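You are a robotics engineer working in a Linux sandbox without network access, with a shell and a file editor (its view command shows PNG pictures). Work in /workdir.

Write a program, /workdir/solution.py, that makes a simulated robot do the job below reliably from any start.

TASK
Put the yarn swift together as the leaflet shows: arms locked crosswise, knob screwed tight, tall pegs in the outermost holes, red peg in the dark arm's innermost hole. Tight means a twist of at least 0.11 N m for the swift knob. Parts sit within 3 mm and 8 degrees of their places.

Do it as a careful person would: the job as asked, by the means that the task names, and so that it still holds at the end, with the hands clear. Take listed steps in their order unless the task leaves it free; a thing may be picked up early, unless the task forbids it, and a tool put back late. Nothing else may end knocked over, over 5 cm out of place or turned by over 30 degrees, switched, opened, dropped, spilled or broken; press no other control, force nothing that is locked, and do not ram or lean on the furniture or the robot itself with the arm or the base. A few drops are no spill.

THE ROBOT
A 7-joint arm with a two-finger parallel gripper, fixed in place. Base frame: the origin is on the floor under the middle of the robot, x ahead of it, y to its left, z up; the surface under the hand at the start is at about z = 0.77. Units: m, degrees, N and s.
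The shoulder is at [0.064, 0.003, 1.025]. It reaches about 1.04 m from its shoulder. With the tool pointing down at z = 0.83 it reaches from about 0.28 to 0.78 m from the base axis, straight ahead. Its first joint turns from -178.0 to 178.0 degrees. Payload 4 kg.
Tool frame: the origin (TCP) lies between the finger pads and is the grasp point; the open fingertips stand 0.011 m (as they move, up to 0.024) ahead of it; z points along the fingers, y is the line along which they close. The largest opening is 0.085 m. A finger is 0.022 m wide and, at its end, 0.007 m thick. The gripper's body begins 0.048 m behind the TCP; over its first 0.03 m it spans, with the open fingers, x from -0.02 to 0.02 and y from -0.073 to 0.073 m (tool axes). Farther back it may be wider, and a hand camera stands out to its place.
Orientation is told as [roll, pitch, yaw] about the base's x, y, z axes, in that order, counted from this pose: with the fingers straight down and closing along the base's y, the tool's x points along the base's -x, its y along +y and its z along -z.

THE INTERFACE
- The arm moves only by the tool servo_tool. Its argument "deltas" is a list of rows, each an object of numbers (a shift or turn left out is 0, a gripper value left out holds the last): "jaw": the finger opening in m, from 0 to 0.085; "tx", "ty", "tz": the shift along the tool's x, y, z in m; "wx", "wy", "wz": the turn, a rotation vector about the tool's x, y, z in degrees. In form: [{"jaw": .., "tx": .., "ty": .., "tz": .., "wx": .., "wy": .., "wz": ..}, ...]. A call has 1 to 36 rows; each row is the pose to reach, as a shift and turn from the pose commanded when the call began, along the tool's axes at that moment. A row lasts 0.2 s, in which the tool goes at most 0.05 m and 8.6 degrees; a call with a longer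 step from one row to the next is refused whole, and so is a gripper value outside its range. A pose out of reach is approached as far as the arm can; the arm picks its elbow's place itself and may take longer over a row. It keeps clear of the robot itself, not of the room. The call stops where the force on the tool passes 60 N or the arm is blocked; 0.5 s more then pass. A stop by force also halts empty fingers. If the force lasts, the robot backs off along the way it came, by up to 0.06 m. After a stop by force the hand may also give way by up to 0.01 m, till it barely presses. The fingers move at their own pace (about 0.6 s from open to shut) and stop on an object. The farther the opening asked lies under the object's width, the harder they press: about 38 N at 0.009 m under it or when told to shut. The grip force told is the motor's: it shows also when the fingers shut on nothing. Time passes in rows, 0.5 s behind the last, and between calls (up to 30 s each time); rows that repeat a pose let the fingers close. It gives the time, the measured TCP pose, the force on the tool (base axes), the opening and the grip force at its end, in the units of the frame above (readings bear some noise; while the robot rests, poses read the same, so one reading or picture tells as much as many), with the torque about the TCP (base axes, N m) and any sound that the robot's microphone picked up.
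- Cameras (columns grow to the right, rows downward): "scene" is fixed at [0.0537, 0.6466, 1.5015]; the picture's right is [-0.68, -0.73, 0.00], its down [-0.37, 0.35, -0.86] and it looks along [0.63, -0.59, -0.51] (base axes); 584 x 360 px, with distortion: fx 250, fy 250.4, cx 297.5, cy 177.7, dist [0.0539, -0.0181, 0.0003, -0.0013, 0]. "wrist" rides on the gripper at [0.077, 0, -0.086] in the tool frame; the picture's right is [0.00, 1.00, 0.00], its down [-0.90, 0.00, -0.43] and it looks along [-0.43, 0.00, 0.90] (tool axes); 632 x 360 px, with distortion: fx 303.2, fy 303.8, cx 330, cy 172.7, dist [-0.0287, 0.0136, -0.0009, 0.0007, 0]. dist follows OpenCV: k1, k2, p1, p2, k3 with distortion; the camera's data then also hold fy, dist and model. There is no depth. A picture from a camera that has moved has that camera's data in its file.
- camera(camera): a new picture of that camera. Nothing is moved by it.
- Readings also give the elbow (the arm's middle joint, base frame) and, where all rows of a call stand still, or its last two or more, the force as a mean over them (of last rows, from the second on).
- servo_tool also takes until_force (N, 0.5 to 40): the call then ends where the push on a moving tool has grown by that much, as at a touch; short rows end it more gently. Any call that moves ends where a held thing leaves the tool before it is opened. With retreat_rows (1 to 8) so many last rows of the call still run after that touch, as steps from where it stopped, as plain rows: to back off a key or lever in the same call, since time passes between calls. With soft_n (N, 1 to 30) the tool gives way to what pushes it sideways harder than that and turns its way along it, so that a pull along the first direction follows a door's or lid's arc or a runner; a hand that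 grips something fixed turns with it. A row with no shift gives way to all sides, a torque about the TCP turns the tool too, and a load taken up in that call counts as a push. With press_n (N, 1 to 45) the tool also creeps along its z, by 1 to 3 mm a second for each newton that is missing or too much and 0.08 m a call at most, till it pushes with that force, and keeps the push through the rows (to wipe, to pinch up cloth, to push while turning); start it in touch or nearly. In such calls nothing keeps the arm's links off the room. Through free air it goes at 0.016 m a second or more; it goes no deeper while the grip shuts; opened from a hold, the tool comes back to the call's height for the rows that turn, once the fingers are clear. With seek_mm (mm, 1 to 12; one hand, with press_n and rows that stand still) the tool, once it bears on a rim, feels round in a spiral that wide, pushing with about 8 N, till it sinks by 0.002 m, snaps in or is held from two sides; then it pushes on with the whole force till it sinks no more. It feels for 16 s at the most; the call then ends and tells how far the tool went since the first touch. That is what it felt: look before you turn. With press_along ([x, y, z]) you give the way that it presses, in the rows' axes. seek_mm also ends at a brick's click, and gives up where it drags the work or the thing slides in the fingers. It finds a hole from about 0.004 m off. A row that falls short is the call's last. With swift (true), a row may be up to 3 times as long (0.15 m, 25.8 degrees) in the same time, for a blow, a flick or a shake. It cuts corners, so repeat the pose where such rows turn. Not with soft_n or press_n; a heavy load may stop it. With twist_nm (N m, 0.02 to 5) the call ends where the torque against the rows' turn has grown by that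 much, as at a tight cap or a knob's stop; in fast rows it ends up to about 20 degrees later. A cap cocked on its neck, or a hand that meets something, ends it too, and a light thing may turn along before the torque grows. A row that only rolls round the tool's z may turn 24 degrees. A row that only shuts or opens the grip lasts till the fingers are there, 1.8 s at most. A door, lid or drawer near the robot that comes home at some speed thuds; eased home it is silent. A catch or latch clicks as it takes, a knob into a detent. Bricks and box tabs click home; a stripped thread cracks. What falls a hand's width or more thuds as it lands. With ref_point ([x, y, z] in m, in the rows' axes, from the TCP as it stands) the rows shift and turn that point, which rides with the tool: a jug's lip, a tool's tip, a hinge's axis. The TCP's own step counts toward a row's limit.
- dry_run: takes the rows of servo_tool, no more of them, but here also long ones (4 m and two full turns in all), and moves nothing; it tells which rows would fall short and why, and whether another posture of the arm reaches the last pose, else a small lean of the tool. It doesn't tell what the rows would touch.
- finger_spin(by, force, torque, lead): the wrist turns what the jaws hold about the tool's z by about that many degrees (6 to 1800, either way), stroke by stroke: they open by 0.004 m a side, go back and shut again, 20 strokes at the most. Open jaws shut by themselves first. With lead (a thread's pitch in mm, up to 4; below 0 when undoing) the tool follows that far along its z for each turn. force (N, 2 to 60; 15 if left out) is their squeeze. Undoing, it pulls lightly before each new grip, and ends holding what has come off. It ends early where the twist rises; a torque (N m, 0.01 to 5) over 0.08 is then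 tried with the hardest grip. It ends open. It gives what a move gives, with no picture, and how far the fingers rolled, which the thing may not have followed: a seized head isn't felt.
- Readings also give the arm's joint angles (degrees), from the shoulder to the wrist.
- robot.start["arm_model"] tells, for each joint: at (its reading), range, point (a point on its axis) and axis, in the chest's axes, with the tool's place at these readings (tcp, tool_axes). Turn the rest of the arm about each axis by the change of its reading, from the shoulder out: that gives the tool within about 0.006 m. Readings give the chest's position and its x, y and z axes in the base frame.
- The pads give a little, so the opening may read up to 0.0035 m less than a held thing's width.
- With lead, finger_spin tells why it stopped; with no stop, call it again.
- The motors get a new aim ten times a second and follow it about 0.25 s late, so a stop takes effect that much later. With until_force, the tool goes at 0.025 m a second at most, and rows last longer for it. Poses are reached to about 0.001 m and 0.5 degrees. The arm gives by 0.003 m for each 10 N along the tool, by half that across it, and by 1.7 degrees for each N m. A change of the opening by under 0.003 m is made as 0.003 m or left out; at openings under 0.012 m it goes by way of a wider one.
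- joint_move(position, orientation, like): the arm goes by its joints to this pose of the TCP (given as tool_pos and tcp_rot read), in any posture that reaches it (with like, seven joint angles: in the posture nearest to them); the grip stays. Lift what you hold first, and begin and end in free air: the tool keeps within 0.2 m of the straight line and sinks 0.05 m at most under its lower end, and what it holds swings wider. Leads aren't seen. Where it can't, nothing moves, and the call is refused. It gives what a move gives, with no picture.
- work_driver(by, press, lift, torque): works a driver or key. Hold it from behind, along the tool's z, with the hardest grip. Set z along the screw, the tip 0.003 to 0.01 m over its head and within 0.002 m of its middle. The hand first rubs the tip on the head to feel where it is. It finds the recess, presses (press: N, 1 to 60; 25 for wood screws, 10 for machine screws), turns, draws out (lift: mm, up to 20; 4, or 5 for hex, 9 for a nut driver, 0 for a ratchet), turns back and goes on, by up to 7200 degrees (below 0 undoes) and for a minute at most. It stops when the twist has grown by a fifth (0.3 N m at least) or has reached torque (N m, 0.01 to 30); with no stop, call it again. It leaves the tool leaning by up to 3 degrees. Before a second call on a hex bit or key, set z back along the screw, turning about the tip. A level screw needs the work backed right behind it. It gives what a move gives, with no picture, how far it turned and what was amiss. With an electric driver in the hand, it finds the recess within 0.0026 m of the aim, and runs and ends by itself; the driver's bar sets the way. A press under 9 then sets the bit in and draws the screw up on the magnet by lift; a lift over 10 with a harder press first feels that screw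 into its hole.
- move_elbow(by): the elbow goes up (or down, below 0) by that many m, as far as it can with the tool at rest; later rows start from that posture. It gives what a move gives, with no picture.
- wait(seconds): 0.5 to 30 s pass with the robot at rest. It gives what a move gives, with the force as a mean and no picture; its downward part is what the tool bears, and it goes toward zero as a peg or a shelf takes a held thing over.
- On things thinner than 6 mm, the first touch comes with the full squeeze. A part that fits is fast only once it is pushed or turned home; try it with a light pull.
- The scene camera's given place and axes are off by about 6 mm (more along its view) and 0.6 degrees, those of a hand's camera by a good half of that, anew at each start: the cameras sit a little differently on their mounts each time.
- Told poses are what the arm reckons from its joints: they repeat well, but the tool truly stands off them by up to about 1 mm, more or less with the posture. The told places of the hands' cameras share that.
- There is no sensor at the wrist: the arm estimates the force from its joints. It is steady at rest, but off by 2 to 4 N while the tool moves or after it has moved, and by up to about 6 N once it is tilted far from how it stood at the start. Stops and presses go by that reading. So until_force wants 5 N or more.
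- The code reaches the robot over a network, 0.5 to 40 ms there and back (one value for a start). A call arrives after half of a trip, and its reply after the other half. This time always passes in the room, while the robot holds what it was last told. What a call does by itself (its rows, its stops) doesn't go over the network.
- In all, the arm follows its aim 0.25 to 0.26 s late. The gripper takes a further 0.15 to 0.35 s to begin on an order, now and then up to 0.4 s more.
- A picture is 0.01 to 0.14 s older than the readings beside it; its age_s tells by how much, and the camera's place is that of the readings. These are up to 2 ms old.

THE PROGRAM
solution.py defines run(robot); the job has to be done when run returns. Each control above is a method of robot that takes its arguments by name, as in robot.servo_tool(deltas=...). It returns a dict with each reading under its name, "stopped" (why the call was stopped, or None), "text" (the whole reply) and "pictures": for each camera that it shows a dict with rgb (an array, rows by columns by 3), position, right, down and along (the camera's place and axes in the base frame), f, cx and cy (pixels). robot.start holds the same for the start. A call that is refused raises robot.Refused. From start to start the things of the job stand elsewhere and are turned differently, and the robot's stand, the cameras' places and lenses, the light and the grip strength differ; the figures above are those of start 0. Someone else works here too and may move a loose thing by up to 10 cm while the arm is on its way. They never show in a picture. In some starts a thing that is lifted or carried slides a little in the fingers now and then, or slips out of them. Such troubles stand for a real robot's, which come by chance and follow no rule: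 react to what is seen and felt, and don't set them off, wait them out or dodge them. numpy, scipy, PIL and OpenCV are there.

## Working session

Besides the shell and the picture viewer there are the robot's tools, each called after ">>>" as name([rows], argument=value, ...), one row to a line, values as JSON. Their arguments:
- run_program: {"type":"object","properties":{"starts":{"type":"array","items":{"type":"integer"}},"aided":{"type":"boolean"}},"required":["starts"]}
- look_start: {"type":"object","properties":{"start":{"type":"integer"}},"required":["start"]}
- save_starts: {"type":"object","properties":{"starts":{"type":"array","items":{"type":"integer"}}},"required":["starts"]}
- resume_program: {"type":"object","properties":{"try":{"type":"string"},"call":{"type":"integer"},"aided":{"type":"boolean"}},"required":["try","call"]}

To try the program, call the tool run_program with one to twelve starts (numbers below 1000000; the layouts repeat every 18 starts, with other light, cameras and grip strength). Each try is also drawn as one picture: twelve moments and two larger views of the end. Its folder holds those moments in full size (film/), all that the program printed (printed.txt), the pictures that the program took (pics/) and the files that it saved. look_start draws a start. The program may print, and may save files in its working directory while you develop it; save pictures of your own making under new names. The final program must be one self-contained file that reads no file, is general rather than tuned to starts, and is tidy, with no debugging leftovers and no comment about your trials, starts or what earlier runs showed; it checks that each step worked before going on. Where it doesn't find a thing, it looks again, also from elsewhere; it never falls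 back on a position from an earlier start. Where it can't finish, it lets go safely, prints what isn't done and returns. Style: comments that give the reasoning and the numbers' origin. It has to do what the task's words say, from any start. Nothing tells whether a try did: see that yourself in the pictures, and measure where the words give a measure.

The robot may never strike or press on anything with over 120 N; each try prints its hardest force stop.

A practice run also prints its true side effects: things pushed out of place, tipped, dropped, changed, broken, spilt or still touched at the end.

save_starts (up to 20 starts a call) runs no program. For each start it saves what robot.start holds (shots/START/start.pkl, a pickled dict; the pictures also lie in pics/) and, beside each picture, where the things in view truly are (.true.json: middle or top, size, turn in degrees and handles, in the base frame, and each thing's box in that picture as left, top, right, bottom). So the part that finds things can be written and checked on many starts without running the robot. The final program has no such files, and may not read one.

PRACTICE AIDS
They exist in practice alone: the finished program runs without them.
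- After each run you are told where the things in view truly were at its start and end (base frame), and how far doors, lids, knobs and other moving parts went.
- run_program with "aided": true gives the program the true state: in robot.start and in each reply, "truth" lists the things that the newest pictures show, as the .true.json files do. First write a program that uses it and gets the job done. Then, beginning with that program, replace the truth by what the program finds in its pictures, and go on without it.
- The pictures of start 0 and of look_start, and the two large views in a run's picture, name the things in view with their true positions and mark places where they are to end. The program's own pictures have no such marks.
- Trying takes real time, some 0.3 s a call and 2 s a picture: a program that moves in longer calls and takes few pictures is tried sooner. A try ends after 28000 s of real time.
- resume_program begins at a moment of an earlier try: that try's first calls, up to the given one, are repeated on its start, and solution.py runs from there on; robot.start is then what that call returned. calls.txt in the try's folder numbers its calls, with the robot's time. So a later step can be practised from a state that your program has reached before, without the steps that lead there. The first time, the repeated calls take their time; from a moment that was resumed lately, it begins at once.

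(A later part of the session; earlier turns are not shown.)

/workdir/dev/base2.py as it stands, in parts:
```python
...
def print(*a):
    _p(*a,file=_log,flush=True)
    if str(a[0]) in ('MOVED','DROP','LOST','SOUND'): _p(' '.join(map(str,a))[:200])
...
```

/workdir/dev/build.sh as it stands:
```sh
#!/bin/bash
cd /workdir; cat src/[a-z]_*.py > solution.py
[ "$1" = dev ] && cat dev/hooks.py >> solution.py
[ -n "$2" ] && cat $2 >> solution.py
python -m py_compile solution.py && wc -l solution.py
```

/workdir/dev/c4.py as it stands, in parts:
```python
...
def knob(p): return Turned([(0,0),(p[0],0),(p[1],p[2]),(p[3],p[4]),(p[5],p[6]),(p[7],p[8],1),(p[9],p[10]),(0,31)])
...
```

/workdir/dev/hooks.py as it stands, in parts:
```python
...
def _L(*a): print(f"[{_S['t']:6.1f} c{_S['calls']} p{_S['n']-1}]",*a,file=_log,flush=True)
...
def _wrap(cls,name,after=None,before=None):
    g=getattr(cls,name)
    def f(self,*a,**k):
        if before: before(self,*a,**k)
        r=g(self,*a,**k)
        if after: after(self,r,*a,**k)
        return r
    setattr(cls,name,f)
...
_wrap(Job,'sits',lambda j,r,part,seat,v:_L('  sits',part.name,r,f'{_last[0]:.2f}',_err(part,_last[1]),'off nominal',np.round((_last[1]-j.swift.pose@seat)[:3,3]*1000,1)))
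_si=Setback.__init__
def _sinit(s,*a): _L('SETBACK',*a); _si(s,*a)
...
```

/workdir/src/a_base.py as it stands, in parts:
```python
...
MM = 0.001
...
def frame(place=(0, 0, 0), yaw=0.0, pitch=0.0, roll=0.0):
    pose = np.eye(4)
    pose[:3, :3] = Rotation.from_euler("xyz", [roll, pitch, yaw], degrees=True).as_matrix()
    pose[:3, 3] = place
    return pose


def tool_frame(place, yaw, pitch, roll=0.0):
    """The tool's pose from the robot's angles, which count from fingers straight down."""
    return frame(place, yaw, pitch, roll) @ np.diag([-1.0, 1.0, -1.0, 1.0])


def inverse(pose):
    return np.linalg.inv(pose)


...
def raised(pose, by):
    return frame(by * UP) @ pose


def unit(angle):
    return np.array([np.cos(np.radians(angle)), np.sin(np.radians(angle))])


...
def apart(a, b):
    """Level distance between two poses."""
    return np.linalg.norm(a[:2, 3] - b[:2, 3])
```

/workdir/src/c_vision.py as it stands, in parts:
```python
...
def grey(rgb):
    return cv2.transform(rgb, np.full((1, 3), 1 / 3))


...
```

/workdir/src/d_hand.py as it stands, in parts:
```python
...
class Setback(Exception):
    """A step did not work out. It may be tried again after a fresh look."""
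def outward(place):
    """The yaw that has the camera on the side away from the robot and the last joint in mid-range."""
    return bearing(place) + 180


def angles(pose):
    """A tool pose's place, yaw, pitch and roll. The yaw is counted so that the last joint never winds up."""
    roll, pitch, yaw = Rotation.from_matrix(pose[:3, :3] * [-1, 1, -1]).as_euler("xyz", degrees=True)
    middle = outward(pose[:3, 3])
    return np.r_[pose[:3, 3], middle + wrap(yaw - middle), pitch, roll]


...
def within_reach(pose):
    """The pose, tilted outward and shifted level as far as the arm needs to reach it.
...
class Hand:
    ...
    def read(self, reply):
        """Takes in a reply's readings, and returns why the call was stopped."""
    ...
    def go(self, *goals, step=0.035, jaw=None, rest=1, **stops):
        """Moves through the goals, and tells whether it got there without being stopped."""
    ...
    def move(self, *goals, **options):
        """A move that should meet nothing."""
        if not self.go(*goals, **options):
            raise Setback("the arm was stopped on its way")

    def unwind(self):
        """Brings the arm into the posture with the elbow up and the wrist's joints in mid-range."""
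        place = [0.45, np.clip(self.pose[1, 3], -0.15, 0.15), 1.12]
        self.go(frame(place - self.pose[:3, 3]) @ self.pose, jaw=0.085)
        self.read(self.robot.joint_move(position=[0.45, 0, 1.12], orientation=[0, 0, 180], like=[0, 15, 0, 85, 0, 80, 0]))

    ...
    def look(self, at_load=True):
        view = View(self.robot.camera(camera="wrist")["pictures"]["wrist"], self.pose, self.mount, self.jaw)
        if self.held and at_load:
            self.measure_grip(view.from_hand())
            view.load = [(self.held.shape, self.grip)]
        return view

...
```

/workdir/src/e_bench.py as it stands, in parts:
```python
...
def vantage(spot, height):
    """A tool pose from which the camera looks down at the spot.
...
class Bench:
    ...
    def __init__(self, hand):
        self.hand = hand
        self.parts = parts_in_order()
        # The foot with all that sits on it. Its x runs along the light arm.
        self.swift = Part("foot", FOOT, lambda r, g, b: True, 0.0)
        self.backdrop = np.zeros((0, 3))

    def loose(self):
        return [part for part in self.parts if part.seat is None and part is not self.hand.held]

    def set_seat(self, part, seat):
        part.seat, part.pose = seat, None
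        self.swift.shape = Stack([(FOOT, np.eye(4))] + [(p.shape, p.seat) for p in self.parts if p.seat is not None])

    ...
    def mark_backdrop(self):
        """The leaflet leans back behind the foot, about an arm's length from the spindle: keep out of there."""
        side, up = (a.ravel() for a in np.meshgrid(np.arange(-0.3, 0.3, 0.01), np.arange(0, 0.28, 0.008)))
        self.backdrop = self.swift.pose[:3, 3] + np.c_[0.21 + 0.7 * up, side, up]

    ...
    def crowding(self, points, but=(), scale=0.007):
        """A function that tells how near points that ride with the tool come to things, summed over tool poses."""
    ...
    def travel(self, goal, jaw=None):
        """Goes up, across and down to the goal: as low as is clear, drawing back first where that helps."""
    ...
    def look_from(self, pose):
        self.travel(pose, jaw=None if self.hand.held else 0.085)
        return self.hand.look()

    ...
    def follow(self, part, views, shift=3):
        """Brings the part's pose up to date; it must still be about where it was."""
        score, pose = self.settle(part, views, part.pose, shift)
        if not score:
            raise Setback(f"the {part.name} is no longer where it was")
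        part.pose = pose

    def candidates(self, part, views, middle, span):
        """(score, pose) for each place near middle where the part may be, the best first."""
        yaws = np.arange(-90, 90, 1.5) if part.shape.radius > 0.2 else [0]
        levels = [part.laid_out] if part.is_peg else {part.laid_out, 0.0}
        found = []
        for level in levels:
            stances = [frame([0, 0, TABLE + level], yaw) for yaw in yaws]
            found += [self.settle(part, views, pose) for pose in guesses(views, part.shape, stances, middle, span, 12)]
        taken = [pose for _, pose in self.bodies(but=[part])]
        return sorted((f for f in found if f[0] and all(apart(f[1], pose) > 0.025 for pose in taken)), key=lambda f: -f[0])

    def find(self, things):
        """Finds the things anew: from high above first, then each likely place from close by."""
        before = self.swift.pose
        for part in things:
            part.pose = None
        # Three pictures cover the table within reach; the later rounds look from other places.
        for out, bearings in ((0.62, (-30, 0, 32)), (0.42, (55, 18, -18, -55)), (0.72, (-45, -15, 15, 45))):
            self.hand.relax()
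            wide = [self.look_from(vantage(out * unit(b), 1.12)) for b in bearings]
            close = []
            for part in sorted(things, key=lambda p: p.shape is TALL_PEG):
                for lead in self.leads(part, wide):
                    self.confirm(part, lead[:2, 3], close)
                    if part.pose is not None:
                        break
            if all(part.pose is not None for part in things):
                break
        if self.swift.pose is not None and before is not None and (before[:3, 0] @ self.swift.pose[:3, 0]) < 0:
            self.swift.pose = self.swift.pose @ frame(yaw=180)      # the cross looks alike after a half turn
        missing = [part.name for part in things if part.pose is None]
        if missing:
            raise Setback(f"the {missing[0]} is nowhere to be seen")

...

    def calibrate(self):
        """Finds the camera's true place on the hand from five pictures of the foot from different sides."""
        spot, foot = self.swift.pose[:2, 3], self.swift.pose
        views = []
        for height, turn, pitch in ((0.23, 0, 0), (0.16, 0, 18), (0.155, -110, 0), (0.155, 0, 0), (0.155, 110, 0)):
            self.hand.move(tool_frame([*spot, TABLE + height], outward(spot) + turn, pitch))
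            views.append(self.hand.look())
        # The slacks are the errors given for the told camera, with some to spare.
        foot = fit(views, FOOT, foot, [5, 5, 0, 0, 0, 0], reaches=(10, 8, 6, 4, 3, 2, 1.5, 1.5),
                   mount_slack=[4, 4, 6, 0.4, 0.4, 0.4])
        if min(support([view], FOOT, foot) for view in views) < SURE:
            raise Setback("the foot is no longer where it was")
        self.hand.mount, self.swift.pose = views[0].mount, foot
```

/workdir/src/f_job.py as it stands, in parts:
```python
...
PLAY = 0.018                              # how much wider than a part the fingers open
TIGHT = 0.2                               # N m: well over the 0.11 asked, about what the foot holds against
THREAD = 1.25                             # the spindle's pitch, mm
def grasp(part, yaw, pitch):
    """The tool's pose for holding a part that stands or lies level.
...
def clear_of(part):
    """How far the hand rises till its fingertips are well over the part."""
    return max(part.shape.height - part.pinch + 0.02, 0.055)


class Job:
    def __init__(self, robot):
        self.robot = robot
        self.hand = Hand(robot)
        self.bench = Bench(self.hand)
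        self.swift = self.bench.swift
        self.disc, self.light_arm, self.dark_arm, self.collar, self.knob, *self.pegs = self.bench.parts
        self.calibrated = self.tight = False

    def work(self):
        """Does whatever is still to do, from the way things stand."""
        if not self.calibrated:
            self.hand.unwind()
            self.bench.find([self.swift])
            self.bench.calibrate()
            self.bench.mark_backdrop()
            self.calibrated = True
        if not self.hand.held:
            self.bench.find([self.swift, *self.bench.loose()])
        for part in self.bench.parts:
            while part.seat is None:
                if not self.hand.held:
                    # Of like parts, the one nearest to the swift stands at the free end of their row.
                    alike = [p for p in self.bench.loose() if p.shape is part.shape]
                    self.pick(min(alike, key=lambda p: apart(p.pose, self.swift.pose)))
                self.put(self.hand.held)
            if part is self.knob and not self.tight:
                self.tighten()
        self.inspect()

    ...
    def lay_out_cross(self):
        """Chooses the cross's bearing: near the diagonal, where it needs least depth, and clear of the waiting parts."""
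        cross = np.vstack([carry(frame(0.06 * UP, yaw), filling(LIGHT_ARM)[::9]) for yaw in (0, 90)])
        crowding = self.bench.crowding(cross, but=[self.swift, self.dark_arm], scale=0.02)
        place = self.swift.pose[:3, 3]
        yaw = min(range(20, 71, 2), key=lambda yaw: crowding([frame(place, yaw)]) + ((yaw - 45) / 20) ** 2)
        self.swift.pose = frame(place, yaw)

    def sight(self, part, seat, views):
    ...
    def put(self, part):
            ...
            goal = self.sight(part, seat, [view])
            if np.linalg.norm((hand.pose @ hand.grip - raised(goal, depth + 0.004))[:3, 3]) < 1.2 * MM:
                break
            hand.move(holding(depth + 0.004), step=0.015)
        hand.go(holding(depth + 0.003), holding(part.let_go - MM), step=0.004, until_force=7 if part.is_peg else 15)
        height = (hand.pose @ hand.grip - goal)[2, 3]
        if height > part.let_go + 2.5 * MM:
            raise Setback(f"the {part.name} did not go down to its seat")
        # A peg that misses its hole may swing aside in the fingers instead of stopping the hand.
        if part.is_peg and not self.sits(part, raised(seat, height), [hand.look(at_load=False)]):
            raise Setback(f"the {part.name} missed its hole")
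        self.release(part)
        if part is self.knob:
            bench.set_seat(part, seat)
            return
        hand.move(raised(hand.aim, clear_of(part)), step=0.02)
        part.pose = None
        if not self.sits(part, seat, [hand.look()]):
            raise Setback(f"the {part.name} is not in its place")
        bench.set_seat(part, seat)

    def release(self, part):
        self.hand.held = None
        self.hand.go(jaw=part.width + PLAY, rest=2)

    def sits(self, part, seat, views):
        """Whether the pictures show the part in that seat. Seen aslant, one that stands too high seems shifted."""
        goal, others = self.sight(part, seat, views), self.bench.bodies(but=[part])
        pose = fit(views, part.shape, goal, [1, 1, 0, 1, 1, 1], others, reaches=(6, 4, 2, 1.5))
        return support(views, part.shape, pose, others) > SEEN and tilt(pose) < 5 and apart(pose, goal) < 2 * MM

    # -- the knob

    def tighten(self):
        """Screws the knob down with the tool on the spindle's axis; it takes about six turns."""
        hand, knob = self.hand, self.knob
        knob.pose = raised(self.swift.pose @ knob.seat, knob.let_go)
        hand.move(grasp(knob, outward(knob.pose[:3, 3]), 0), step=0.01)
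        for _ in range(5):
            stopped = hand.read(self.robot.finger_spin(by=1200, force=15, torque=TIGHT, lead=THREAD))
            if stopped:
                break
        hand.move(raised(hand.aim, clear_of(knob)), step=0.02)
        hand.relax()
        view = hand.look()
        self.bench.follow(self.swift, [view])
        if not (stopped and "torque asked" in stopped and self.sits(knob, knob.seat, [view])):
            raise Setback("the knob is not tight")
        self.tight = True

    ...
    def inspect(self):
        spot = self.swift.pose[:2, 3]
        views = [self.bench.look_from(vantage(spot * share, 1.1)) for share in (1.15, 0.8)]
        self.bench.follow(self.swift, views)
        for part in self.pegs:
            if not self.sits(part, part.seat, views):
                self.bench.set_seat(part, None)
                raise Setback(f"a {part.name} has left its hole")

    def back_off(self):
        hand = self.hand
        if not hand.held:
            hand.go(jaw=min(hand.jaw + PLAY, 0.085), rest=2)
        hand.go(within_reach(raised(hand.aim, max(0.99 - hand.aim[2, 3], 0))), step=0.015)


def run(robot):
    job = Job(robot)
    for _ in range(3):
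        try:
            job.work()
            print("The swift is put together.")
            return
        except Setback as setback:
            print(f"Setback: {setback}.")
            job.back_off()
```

```bash
cd /workdir && cut -c1-210 runs/019_start2/log.txt | sed -n '1,400p' | grep -v "  at " | tail -120
```

```text
[ 157.9 c66 p27]   sits brass disc True 0.76 err [-0.3  0.7 -0. ] tilt 0.4/0 off nominal [0.4 0.6 0. ]
[ 157.9 c66 p27] PICK light arm [0.572, -0.383, 0.79]
[ 164.1 c69 p28]   follow light arm 0.84 err [0.7 0.  0. ] tilt 0.0/0 yaw -0.4 moved 0.9 -0.1
[ 167.3 c71 p29]   follow light arm 0.84 err [0.9 0.2 0. ] tilt 0.0/0 yaw -0.4 moved 0.2 -0.0
[ 170.2 c73 p29] PUT light arm
[ 170.2 c73 p29] cross 58.00000000000001
[ 177.0 c76 p30]   grip light arm 0.73 err [ 0.8 -0.3 -1.5] tilt 7.4/7 yaw -0.4 w 0.032 in tool [34.1  0.4 35.3]
[ 177.0 c76 p30]   follow foot 0.68 err [ 0.9  0.1 -0.2] tilt 0.0/0 moved 0.7 0.0
[ 178.6 c78 p31]   grip light arm 0.79 err [ 0.5  0.2 -0.5] tilt 0.6/0 yaw -0.2 w 0.032 in tool [34.4  0.4 34.7]
[ 178.6 c78 p31]   follow foot 0.63 err [ 0.5  0.  -0.2] tilt 0.0/0 moved 0.4 -0.0
[ 179.9 c80 p32]   grip light arm 0.83 err [ 0.5 -0.1 -0.7] tilt 0.2/0 yaw -0.2 w 0.032 in tool [34.4  0.4 34.6]
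[ 179.9 c80 p32]   follow foot 0.67 err [ 0.4  0.1 -0.2] tilt 0.0/0 moved 0.2 0.0
[ 186.5 c84 p33]   sits light arm True 0.78 err [ 0.5  0.3 -0. ] tilt 0.3/0 yaw -0.7 off nominal [0.1 0.2 0. ]
[ 186.5 c84 p33] PICK dark arm [0.578, -0.317, 0.79]
[ 190.9 c86 p34]   follow dark arm 0.79 err [0.5 0.1 0. ] tilt 0.0/0 yaw -0.4 moved 0.7 -0.0
[ 194.2 c88 p35]   follow dark arm 0.76 err [ 0.5 -0.1  0. ] tilt 0.0/0 yaw -0.4 moved 0.2 -0.0
[ 197.1 c90 p35] PUT dark arm
[ 203.4 c93 p36]   grip dark arm 0.82 err [-0.4  0.7 -0.1] tilt 3.6/3 yaw -0.4 w 0.032 in tool [35.2  0.3 29.8]
[ 203.4 c93 p36]   follow foot 0.77 err [ 0.   0.4 -0.2] tilt 0.0/0 moved 0.4 0.4
[ 205.0 c95 p37]   grip dark arm 0.78 err [-0.3  0.1 -0.2] tilt 0.1/0 yaw -0.7 w 0.032 in tool [35.2  0.3 30. ]
[ 205.0 c95 p37]   follow foot 0.79 err [ 0.1  0.5 -0.2] tilt 0.0/0 moved 0.1 0.0
[ 211.6 c99 p38]   sits dark arm True 0.78 err [ 0.1  0.7 -0. ] tilt 0.1/0 yaw -0.7 off nominal [-0.   0.2  0. ]
[ 211.6 c99 p38] PICK white collar [0.476, 0.293, 0.796]
[ 215.2 c101 p39]   follow white collar 0.86 err [0.1 0.9 0. ] tilt 0.0/0 moved 1.0 -0.0
[ 218.4 c103 p40]   follow white collar 0.85 err [-0.1  0.6  0. ] tilt 0.0/0 moved 0.3 -0.0
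[ 221.9 c105 p40] PUT white collar
[ 225.1 c107 p41]   grip white collar 0.70 err [0.6 0.4 1.3] tilt 0.3/1 w 0.0499 in tool [ 0.3  0.2 28.1]
[ 225.1 c107 p41]   follow foot 0.77 err [ 0.2  0.6 -0.2] tilt 0.0/0 moved 0.1 0.0
[ 226.8 c109 p42]   grip white collar 0.71 err [ 1.  -0.3  1.3] tilt 0.3/1 w 0.0499 in tool [ 0.2  0.2 28.1]
[ 226.8 c109 p42]   follow foot 0.80 err [ 0.3  0.7 -0.2] tilt 0.0/0 moved 0.2 -0.1
[ 233.1 c113 p43]   sits white collar True 0.88 err [ 0.2  0.3 -0. ] tilt 0.5/0 off nominal [-0.2 -0.4  0. ]
[ 233.1 c113 p43] PICK knob [0.4, 0.314, 0.796]
[ 236.8 c115 p44]   follow knob 0.76 err [0.1 0.6 0.5] tilt 0.0/0 moved 0.9 -0.0
[ 240.0 c117 p45]   follow knob 0.68 err [0.7 0.8 0.5] tilt 0.0/0 moved 0.6 0.0
[ 242.9 c119 p45] PUT knob
[ 246.3 c121 p46]   grip knob 0.66 err [ 1.  -0.  -0.4] tilt 0.5/1 w 0.036 in tool [ 0.8  0.3 29.5]
[ 246.3 c121 p46]   follow foot 0.81 err [ 0.2  0.6 -0.2] tilt 0.0/0 moved 0.2 0.2
[ 248.2 c123 p47]   grip knob 0.65 err [0.2 0.6 0.2] tilt 0.3/1 w 0.036 in tool [ 1.   0.2 29.5]
[ 248.2 c123 p47]   follow foot 0.80 err [ 0.2  0.5 -0.2] tilt 0.0/0 moved 0.1 -0.0
[ 249.6 c125 p48]   grip knob 0.62 err [0.4 0.3 0.3] tilt 0.5/1 w 0.036 in tool [ 1.2  0.2 29.5]
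[ 249.6 c125 p48]   follow foot 0.82 err [ 0.2  0.5 -0.2] tilt 0.0/0 moved 0.1 0.0
[ 321.4 c129 p48] CALL finger_spin None [0.4582, 0.0961, 0.8939] [1.9, 0.6, -0.4] 0.0528 ['fingers rolled: 940.0', 'strokes: 6']
[ 382.4 c130 p48] CALL finger_spin None [0.4574, 0.0965, 0.8912] [-0.1, 0.8, -2.9] 0.0515 ['fingers rolled: 720.0', 'strokes: 5']
[ 435.8 c131 p48] CALL finger_spin the twist at the wrist rose to the torque asked for [0.458, 0.0963, 0.8895] [1.8, 0.1, 0.1] 0.0515 ['fingers rolled: 476.0', 'strokes: 5']
[ 438.3 c133 p48] CALL move_elbow None [0.4579, 0.0962, 0.9448] [2.2, -0.9, -2.8] 0.0515 ['out of reach, approached as far as the arm can: row 1']
[ 438.3 c134 p49]   follow foot 0.78 err [ 0.1  0.9 -0.2] tilt 0.0/0 moved 0.4 -0.4
[ 438.3 c134 p49]   sits knob True 0.75 err [-0.4  0.6 -0. ] tilt 0.3/0 off nominal [-0.5 -0.3  0. ]
[ 438.3 c134 p49] PICK tall peg [0.334, 0.256, 0.779]
[ 440.1 c135 p49] CALL move_elbow None [0.4578, 0.0962, 0.9448] [0.9, 1.1, 0.6] 0.0515 ['out of reach, approached as far as the arm can: row 1']
[ 442.9 c137 p50]   follow tall peg 0.56 err [-0.2  1.3 -0.5] tilt 0.2/0 moved 1.5 -0.0
[ 446.9 c139 p51]   follow tall peg 0.62 err [-0.3  0.7 -0.5] tilt 0.2/0 moved 0.6 -0.0
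[ 449.9 c141 p51] PUT tall peg
[ 455.9 c144 p52]   grip tall peg 0.66 err [0.4 0.1 0.4] tilt 0.3/0 w 0.016 in tool [27.6 -0.2 93.4]
[ 455.9 c144 p52]   follow foot 0.71 err [ 0.1  0.9 -0.2] tilt 0.0/0 moved 0.0 0.3
[ 457.9 c146 p53]   grip tall peg 0.66 err [ 0.3  0.1 -0.5] tilt 0.5/0 w 0.016 in tool [27.7 -0.1 93.4]
[ 457.9 c146 p53]   follow foot 0.72 err [ 0.1  0.9 -0.2] tilt 0.0/0 moved 0.0 0.0
[ 460.4 c148 p54]   sits tall peg True 0.69 err [-0.3  0.2  0.5] tilt 0.3/1 off nominal [-0.1 -0.9  0. ]
[ 463.6 c151 p55]   sits tall peg True 0.68 err [0.  0.1 0.5] tilt 0.3/0 off nominal [ 0.2 -1.1  0. ]
[ 463.6 c151 p55] PICK tall peg [0.332, 0.305, 0.779]
[ 469.4 c154 p56]   follow tall peg 0.54 err [-0.3  1.8 -0.5] tilt 0.2/0 moved 2.1 -0.0
[ 473.4 c156 p57]   follow tall peg 0.62 err [ 0.1  0.9 -0.5] tilt 0.1/0 moved 1.0 -0.0
[ 476.3 c158 p57] PUT tall peg
[ 480.7 c160 p58]   grip tall peg 0.65 err [ 0.4  0.3 -0.1] tilt 0.6/0 w 0.016 in tool [29.9  0.2 93.7]
[ 480.7 c160 p58]   follow foot 0.58 err [ 0.1  0.9 -0.2] tilt 0.0/0 moved 0.0 0.0
[ 482.5 c162 p59]   grip tall peg 0.65 err [-0.   0.5 -0.3] tilt 0.4/1 w 0.016 in tool [29.8  0.2 93.7]
[ 482.5 c162 p59]   follow foot 0.55 err [ 0.1  0.9 -0.2] tilt 0.0/0 moved 0.0 -0.1
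[ 484.9 c164 p60]   sits tall peg True 0.65 err [ 0.5  0.1 -0.1] tilt 0.3/0 off nominal [ 0.7 -1.1  0. ]
[ 488.1 c167 p61]   sits tall peg True 0.74 err [ 0.1 -0.1  0.5] tilt 0.2/0 off nominal [-0.1 -1.4  0. ]
[ 488.1 c167 p61] PICK tall peg [0.33, 0.355, 0.779]
[ 493.5 c170 p62]   follow tall peg 0.59 err [-0.8  1.6 -0.5] tilt 0.0/0 moved 1.7 -0.0
[ 497.6 c172 p63]   follow tall peg 0.68 err [-0.6  0.9 -0.5] tilt 0.1/0 moved 0.7 -0.0
[ 500.5 c174 p63] PUT tall peg
[ 504.3 c176 p64]   grip tall peg 0.60 err [-0.5  0.7  0.1] tilt 0.7/1 w 0.016 in tool [28.5  0.2 94.1]
[ 504.3 c176 p64]   follow foot 0.63 err [ 0.1  0.9 -0.2] tilt 0.0/0 moved 0.0 0.5
[ 506.2 c178 p65]   grip tall peg 0.62 err [-0.1  0.5 -0.4] tilt 0.4/0 w 0.016 in tool [28.7  0.2 94.1]
[ 506.2 c178 p65]   follow foot 0.67 err [ 0.1  0.9 -0.2] tilt 0.0/0 moved 0.0 -0.0
[ 508.8 c180 p66]   sits tall peg True 0.70 err [-0.8  0.4 -0.6] tilt 0.5/1 off nominal [-1.1  0.1  0. ]
[ 512.0 c183 p67]   sits tall peg True 0.69 err [-0.6  0.3  0.5] tilt 0.0/0 off nominal [-0.5 -0.3  0. ]
[ 512.0 c183 p67] PICK tall peg [0.328, 0.406, 0.779]
[ 516.0 c185 p68]   follow tall peg 0.62 err [0.3 0.6 0.5] tilt 0.2/0 moved 1.1 -0.0
[ 520.0 c187 p69]   follow tall peg 0.50 err [0.  0.3 0.5] tilt 0.3/0 moved 0.6 0.0
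[ 522.9 c189 p69] PUT tall peg
[ 526.1 c191 p70]   grip tall peg 0.61 err [0.3 1.1 1.2] tilt 0.3/0 w 0.0157 in tool [28.6  0.1 93.8]
[ 526.1 c191 p70]   follow foot 0.66 err [ 0.1  0.9 -0.2] tilt 0.0/0 moved 0.0 0.1
[ 527.9 c193 p71]   grip tall peg 0.71 err [0.6 1.1 1. ] tilt 0.7/0 w 0.0157 in tool [28.2  0.2 94.3]
[ 527.9 c193 p71]   follow foot 0.71 err [ 0.1  0.9 -0.2] tilt 0.0/0 moved 0.0 0.1
[ 530.3 c195 p72]   sits tall peg True 0.67 err [ 0.2 -0.1  0.3] tilt 0.6/0 off nominal [-0.4 -0.6  0. ]
[ 533.4 c198 p73]   sits tall peg True 0.79 err [ 0.6 -0.1  0.5] tilt 0.3/0 off nominal [-0.5 -1.3  0. ]
[ 533.4 c198 p73] PICK red peg [0.396, 0.395, 0.779]
[ 537.2 c200 p74]   follow red peg 0.74 err [-0.6  0.8 -0.5] tilt 0.3/0 moved 0.8 -0.0
[ 540.4 c202 p75]   follow red peg 0.64 err [-0.6  0.3 -0.5] tilt 0.3/0 moved 0.5 0.0
[ 543.6 c204 p75] PUT red peg
[ 547.2 c206 p76]   grip red peg 0.61 err [-0.7  0.5 -0.6] tilt 1.3/0 w 0.0157 in tool [ 0.5 -0.1 55.8]
[ 547.2 c206 p76]   follow foot 0.69 err [ 0.1  0.9 -0.2] tilt 0.0/0 moved 0.0 -0.0
[ 549.0 c208 p77]   grip red peg 0.62 err [-0.4 -0.  -0.7] tilt 0.5/1 w 0.0157 in tool [ 0.5 -0.  55.8]
[ 549.0 c208 p77]   follow foot 0.62 err [ 0.1  0.9 -0.2] tilt 0.0/0 moved 0.0 -0.1
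[ 551.3 c210 p78]   sits red peg True 0.61 err [-0.3 -0.   0.1] tilt 0.5/1 off nominal [-0.4 -0.6  0. ]
[ 554.3 c213 p79]   sits red peg True 0.70 err [-0.   0.3  0.5] tilt 0.2/0 off nominal [-0.1 -0.1  0. ]
[ 560.1 c217 p81]   follow foot 0.76 err [-0.4  1.  -0.2] tilt 0.0/0 moved 0.5 -0.3
[ 560.1 c217 p81]   sits tall peg False 0.01 err [0.2 1.3 0.5] tilt 0.0/0 off nominal [-0.2  0.   0. ]
[ 560.1 c217 p81] SETBACK a tall peg has left its hole
[ 574.4 c225 p84]   cand foot 3 0.6 0.68 [0.457, 0.098, 0.77] v2.4 err [-0.6  1.7 -0.2] tilt 0.0/0
[ 604.2 c229 p86]   cand foot 2 0.14 0.76 [0.458, 0.097, 0.77] v2.2 err [-0.1  0.6 -0.2] tilt 0.0/0
[ 604.2 c229 p86]   cand tall peg 3 0.6  
[ 637.1 c237 p90]   cand tall peg 4 0.6  
[ 640.5 c238 p90] CALL move_elbow None [0.2182, -0.3113, 1.1195] [0.7, 2.2, 0.1] 0.0848 ['out of reach, approached as far as the arm can: row 1']
[ 654.2 c246 p94]   cand tall peg 4 0.6 0.45 [0.439, -0.323, 0.779] v2.2 err [  89.6 -238.8  -53.5] tilt 0.7/0
[ 666.3 c251 p96]   cand tall peg 2 0.14  
[ 666.3 c251 p96] SETBACK the tall peg is nowhere to be seen
[ 670.8 c254 p96] CALL move_elbow None [0.4342, -0.262, 1.0004] [-0.3, 0.0, -1.3] 0.0848 ['out of reach, approached as far as the arm can: row 1']
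[ 680.5 c260 p99]   cand foot 3 0.6 0.63 [0.458, 0.098, 0.77] v1.9 err [-0.1  1.9 -0.2] tilt 0.0/0
[ 710.5 c264 p101]   cand foot 2 0.14 0.74 [0.458, 0.097, 0.77] v2.2 err [-0.2  0.8 -0.2] tilt 0.0/0
[ 710.5 c264 p101]   cand tall peg 3 0.6  
[ 742.5 c272 p105]   cand tall peg 4 0.6  
[ 746.0 c273 p105] CALL move_elbow None [0.217, -0.3114, 1.12] [-1.3, 2.3, -1.1] 0.0848 ['out of reach, approached as far as the arm can: row 1']
[ 759.7 c281 p109]   cand tall peg 4 0.6 0.46 [0.438, -0.323, 0.779] v2.3 | 0.40 [0.434, -0.372, 0.779] v2.3 err [  88.5 -238.5  -53.5] tilt 0.3/0
[ 771.6 c286 p111]   cand tall peg 2 0.14  
[ 771.6 c286 p111]   cand tall peg 2 0.14  
[ 771.6 c286 p111] SETBACK the tall peg is nowhere to be seen
[ 775.6 c288 p111] END cpu 161.179915939
```

View /workdir/runs/019_start2/film.png

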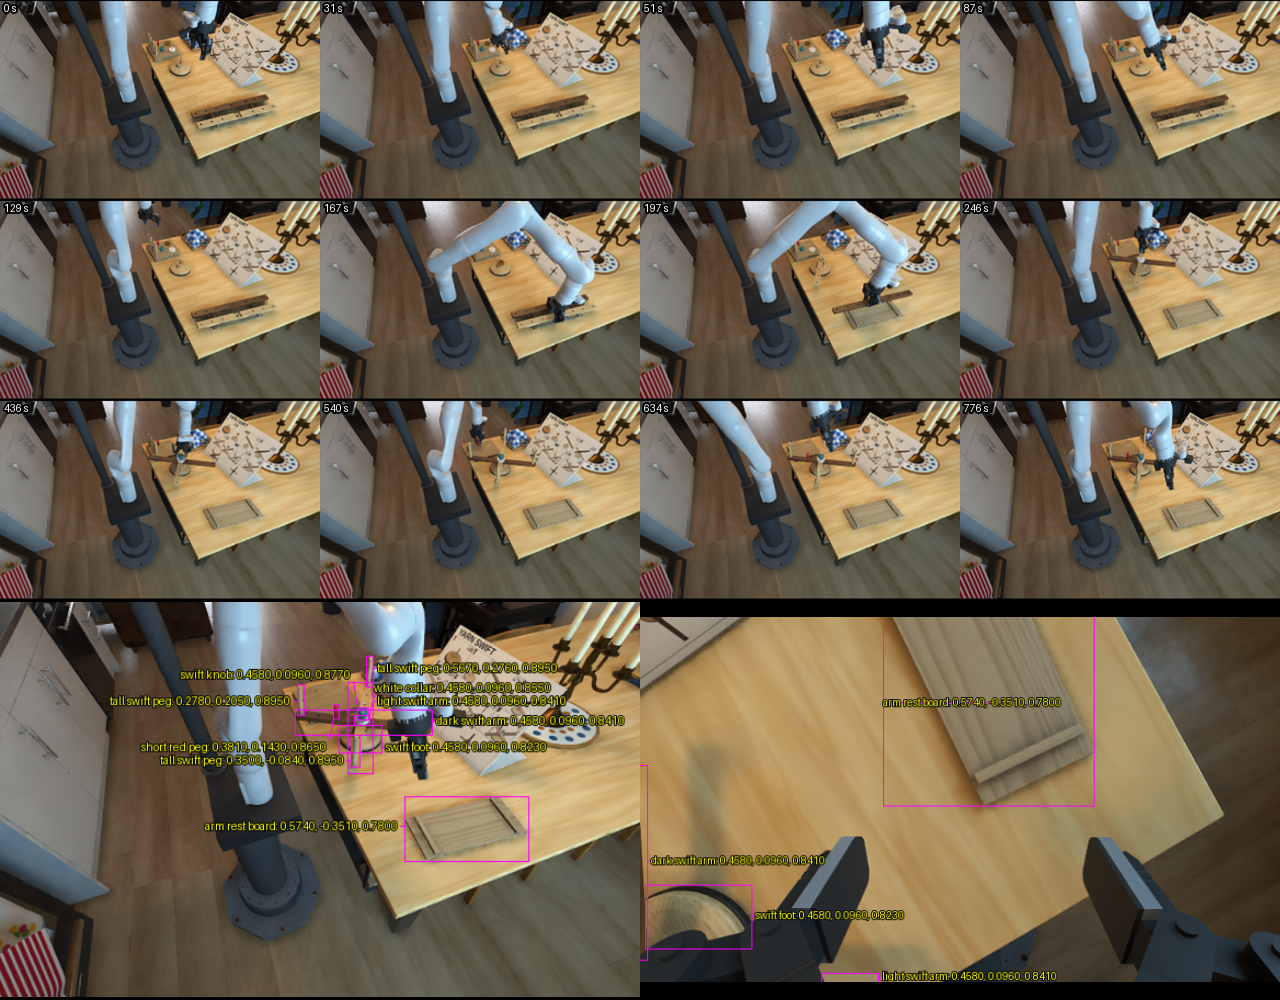

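```bash
cd /workdir && python - <<'E'
p='src/e_bench.py'; s=open(p).read()
s=s.replace('''        self.backdrop = np.zeros((0, 3))

''','''        self.cross = 45.0                 # the bearing at which the light arm is laid
        self.backdrop = np.zeros((0, 3))

''')
s=s.replace('''        yaws = np.arange(-90, 90, 1.5) if part.shape.radius > 0.2 else [0]
''','''        # An arm looks alike after a half turn and the cross after a quarter, so the bearing nearest to its own is taken.
        period = 90 if part is self.swift and not any(p.is_arm for p in self.loose() + [self.hand.held or part]) else 180
        yaws = self.cross + np.arange(-period / 2, period / 2, 1.5) if part.shape.radius > 0.2 else [0]
''')
s=s.replace('''        period = 90 if part is self.swift and not any(p.is_arm for p in self.loose() + [self.hand.held or part]) else 180
''','''        period = 90 if all(p.seat is not None for p in self.parts if p.is_arm) else 180
''')
s=s.replace('''        before = self.swift.pose
        for part in things:''','''        for part in things:''')
s=s.replace('''        if self.swift.pose is not None and before is not None and (before[:3, 0] @ self.swift.pose[:3, 0]) < 0:
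            self.swift.pose = self.swift.pose @ frame(yaw=180)      # the cross looks alike after a half turn
''','')
s=s.replace('''    def calibrate(self):''','''    def refind_swift(self):
        """Seeks the swift near where it was, without turning what the hand holds. Tells whether it is there."""
        spot, yaw = self.swift.pose[:2, 3], angles(self.hand.aim)[3]
        views = [self.look_from(within_reach(tool_frame([*spot - 0.06 * unit(yaw + side), 1.09], yaw, 0))) for side in (50, -50)]
        found = self.candidates(self.swift, views, spot, 0.14)
        if found:
            self.swift.pose = found[0][1]
        return bool(found)

    def calibrate(self):''')
open(p,'w').write(s)

p='src/f_job.py'; s=open(p).read()
s=s.replace('''        self.calibrated = self.tight = False
''','''        self.oriented = self.calibrated = self.tight = False
''')
a=s.index('        if not self.calibrated:\n'); b=s.index('        for part in self.bench.parts:\n')
s=s[:a]+'''        if not self.oriented:
            self.hand.unwind()
            self.bench.find([self.swift])
            self.bench.mark_backdrop()
            self.oriented = True
        elif not self.calibrated:
            self.bench.find([self.swift])
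        if not self.calibrated:
            self.bench.calibrate()
            self.calibrated = True
        if self.hand.held and not self.bench.refind_swift():
            self.put_back()
        if not self.hand.held:
            self.bench.find([self.swift, *self.bench.loose()])
'''+s[b:]
s=s.replace('''        yaw = min(range(20, 71, 2), key=lambda yaw: crowding([frame(place, yaw)]) + ((yaw - 45) / 20) ** 2)
        self.swift.pose = frame(place, yaw)
''','''        self.bench.cross = min(range(20, 71, 2), key=lambda yaw: crowding([frame(place, yaw)]) + ((yaw - 45) / 20) ** 2)
        self.swift.pose = frame(place, self.bench.cross)
''')
s=s.replace('''        # A peg that misses its hole may swing aside in the fingers instead of stopping the hand.
        if part.is_peg and not self.sits(part, raised(seat, height), [hand.look(at_load=False)]):
            raise Setback(f"the {part.name} missed its hole")
''','''        # A long part that misses may swing aside in the fingers instead of stopping the hand.
        if (part.is_peg or part.is_arm) and not self.sits(part, raised(seat, height), [hand.look(at_load=False)]):
            raise Setback(f"the {part.name} missed its place")
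''')
s=s.replace('''        if not self.sits(part, seat, [hand.look()]):
            raise Setback(f"the {part.name} is not in its place")
        bench.set_seat(part, seat)
''','''        bench.set_seat(part, seat)
        self.check(part, [hand.look()])

    def put_back(self):
        """Sets the held part down gently where it was taken from."""
        hand, part = self.hand, self.hand.held
        self.bench.travel(raised(part.pose, 0.04) @ inverse(hand.grip))
        hand.look()
        hand.go(*(raised(part.pose, height) @ inverse(hand.grip) for height in (0.025, 0)), step=0.004, until_force=7)
        self.release(part)
        hand.move(raised(hand.aim, clear_of(part)), step=0.02)
''')
s=s.replace('''        hand.move(raised(hand.aim, clear_of(part)), step=0.02)
        part.pose = None
        bench.set_seat(part, seat)
''','''        bench.set_seat(part, seat)
        hand.move(raised(hand.aim, clear_of(part)), step=0.02)
''')
s=s.replace('''        if part is self.knob:
            bench.set_seat(part, seat)
            return
        bench.set_seat(part, seat)
        hand.move(raised(hand.aim, clear_of(part)), step=0.02)
        self.check(part, [hand.look()])
''','''        bench.set_seat(part, seat)
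        if part is not self.knob:
            hand.move(raised(hand.aim, clear_of(part)), step=0.02)
            self.check(part, [hand.look()])
''')
s=s.replace('''    # -- the knob
''','''    def check(self, part, views, heights=(0,)):
        """Makes sure that the part is at one of these heights over its seat, if need be by looks from two more sides."""
        spot = (self.swift.pose @ part.seat)[:2, 3]
        for side in (0, 0.05, -0.05):
            if side:
                views = [self.bench.look_from(vantage(spot + side * unit(outward(spot) + 90), 1.02))]
                self.bench.follow(self.swift, views)
            if any(self.sits(part, raised(part.seat, height), views) for height in heights):
                return
        self.bench.set_seat(part, None)
        raise Setback(f"the {part.name} is not in its place")

    # -- the knob
''')
s=s.replace('''        if not (stopped and "torque asked" in stopped and self.sits(knob, knob.seat, [view])):
            raise''','''        if not (stopped and "torque asked" in stopped and self.sits(knob, knob.seat, [view])):
            self.check(knob, [view], heights=(0, knob.let_go))
            raise''')
s=s.replace('''        hand.move(grasp(knob, outward(knob.pose[:3, 3]), 0), step=0.01)
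''','''        hold = grasp(knob, outward(knob.pose[:3, 3]), 0)
        if apart(hand.pose, hold) > 0.01 or hand.pose[2, 3] > hold[2, 3] + 0.01:
            self.bench.travel(raised(hold, clear_of(knob)), jaw=knob.width + PLAY)
        hand.move(hold, step=0.01)
''')
a=s.index('        for part in self.pegs:\n            if not self.sits'); b=s.index('    def back_off')
s=s[:a]+'''        for part in self.pegs:
            self.check(part, views)

'''+s[b:]
a=s.index('def run(robot)')
s=s[:a]+'''def run(robot):
    job = Job(robot)
    for _ in range(6):
        try:
            job.work()
            print("The swift is put together.")
            return
        except (Setback, robot.Refused) as setback:
            print(f"Setback: {setback}.")
            job.back_off()
'''
open(p,'w').write(s)

p='dev/hooks.py'; s=open(p).read()
s=s.replace('''_si=Setback''','''def _rattle(j,r):
    a=j.hand.look(); j.robot.wait(seconds=0.7); b=j.hand.look(); d=np.abs(cv2.blur(grey(a.rgb)-grey(b.rgb),(3,3))); _L('RATTLE',(d>8).sum(),(d>15).sum(),f'{d.max():.0f}',[(t['name'][:9],t['tilt']) for t in _S['truth'] if t['tilt']>0 and 'leaf' not in t['name']])
_wrap(Job,'inspect',_rattle)
_si=Setback''')
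open(p,'w').write(s)
E
sed -n '/def put(/,/def release/p' src/f_job.py; dev/build.sh dev; grep -h "finger_spin\|SETBACK" runs/019*/log.txt | cut -c1-200
```

```text
    def put(self, part):
        hand, bench = self.hand, self.bench
        if part is self.light_arm:
            self.lay_out_cross()
        rate = self.awkwardness(part)
        seat = min(self.seats(part), key=lambda seat: rate(self.swift.pose @ seat @ inverse(hand.grip)))
        goal, depth = self.swift.pose @ seat, part.entry - part.seated

        def holding(height):
            return raised(goal, height) @ inverse(hand.grip)

        # The part and its seat are measured in one picture, till they are in line within a third
        # of the 2 mm that the chamfers make up for.
        bench.travel(holding(depth + 0.035))
        for _ in range(4):
            view = hand.look()
            bench.follow(self.swift, [view], shift=0 if part.is_peg else 3)     # an arm's end shows only the turn
            goal = self.sight(part, seat, [view])
            if np.linalg.norm((hand.pose @ hand.grip - raised(goal, depth + 0.004))[:3, 3]) < 1.2 * MM:
                break
            hand.move(holding(depth + 0.004), step=0.015)
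        hand.go(holding(depth + 0.003), holding(part.let_go - MM), step=0.004, until_force=7 if part.is_peg else 15)
        height = (hand.pose @ hand.grip - goal)[2, 3]
        if height > part.let_go + 2.5 * MM:
            raise Setback(f"the {part.name} did not go down to its seat")
        # A long part that misses may swing aside in the fingers instead of stopping the hand.
        if (part.is_peg or part.is_arm) and not self.sits(part, raised(seat, height), [hand.look(at_load=False)]):
            raise Setback(f"the {part.name} missed its place")
        self.release(part)
        bench.set_seat(part, seat)
        if part is not self.knob:
            hand.move(raised(hand.aim, clear_of(part)), step=0.02)
            self.check(part, [hand.look()])

    def put_back(self):
        """Sets the held part down gently where it was taken from."""
        hand, part = self.hand, self.hand.held
        self.bench.travel(raised(part.pose, 0.04) @ inverse(hand.grip))
        hand.look()
        hand.go(*(raised(part.pose, height) @ inverse(hand.grip) for height in (0.025, 0)), step=0.004, until_force=7)
        self.release(part)
        hand.move(raised(hand.aim, clear_of(part)), step=0.02)

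    def release(self, part):
1167 solution.py
[  42.0 c22 p9] SETBACK the foot is no longer where it was
[ 376.2 c154 p57] CALL finger_spin None [0.4222, -0.0946, 0.8951] [0.5, 1.2, -1.8] 0.0536 ['fingers rolled: 950.0', 'strokes: 6']
[ 436.9 c155 p57] CALL finger_spin None [0.4227, -0.0951, 0.8924] [0.2, -0.3, 2.6] 0.0536 ['fingers rolled: 720.0', 'strokes: 5']
[ 490.2 c156 p57] CALL finger_spin the twist at the wrist rose to the torque asked for [0.4226, -0.0953, 0.8905] [-0.1, 1.1, 1.2] 0.0536 ['fingers rolled: 476.0', 'strokes: 5']
[ 309.8 c119 p44] CALL finger_spin None [0.5902, 0.0506, 0.8987] [-1.3, 2.5, -2.0] 0.0529 ['fingers rolled: 920.0', 'strokes: 6']
[ 369.9 c120 p44] CALL finger_spin None [0.5902, 0.0509, 0.8993] [0.2, 1.4, -1.9] 0.0536 ['fingers rolled: 720.0', 'strokes: 5']
[ 424.0 c121 p44] CALL finger_spin the twist at the wrist rose to the torque asked for [0.5893, 0.0505, 0.9009] [0.5, 1.7, -0.9] 0.0517 ['fingers rolled: 502.0', 'strokes: 5']
[ 321.4 c129 p48] CALL finger_spin None [0.4582, 0.0961, 0.8939] [1.9, 0.6, -0.4] 0.0528 ['fingers rolled: 940.0', 'strokes: 6']
[ 382.4 c130 p48] CALL finger_spin None [0.4574, 0.0965, 0.8912] [-0.1, 0.8, -2.9] 0.0515 ['fingers rolled: 720.0', 'strokes: 5']
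[ 435.8 c131 p48] CALL finger_spin the twist at the wrist rose to the torque asked for [0.458, 0.0963, 0.8895] [1.8, 0.1, 0.1] 0.0515 ['fingers rolled: 476.0', 'strokes: 5']
[ 560.1 c217 p81] SETBACK a tall peg has left its hole
[ 666.3 c251 p96] SETBACK the tall peg is nowhere to be seen
[ 771.6 c286 p111] SETBACK the tall peg is nowhere to be seen
[ 317.5 c125 p46] CALL finger_spin None [0.5504, -0.0024, 0.8953] [-0.7, -0.5, 0.8] 0.0533 ['fingers rolled: 930.0', 'strokes: 6']
[ 378.0 c126 p46] CALL finger_spin None [0.5502, -0.0025, 0.8938] [0.2, -1.1, 0.0] 0.052 ['fingers rolled: 720.0', 'strokes: 5']
[ 432.1 c127 p46] CALL finger_spin the twist at the wrist rose to the torque asked for [0.5502, -0.0027, 0.8929] [-0.8, -0.3, -1.0] 0.0527 ['fingers rolled: 502.0', 'strokes: 5']
```

```bash
cd /workdir && python - <<'E'
p='src/f_job.py'; s=open(p).read()
s=s.replace('''        for _ in range(5):
            stopped = hand.read(self.robot.finger_spin(by=1200, force=15, torque=TIGHT, lead=THREAD))
            if stopped:
                break
''','''        for sunk in np.minimum(np.arange(1, 6) * 2.3 * THREAD * MM, knob.let_go):      # a call makes about 2.3 turns
            stopped = hand.read(self.robot.finger_spin(by=1200, force=15, torque=TIGHT, lead=THREAD))
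            if stopped:
                break
            # The strokes let the hand creep by millimetres, so it is put back beside the sinking knob.
            hand.move(frame(raised(hold, -sunk)[:3, 3] - hand.aim[:3, 3]) @ hand.aim)
''')
open(p,'w').write(s)
E
dev/build.sh dev
```

```text
1169 solution.py
```

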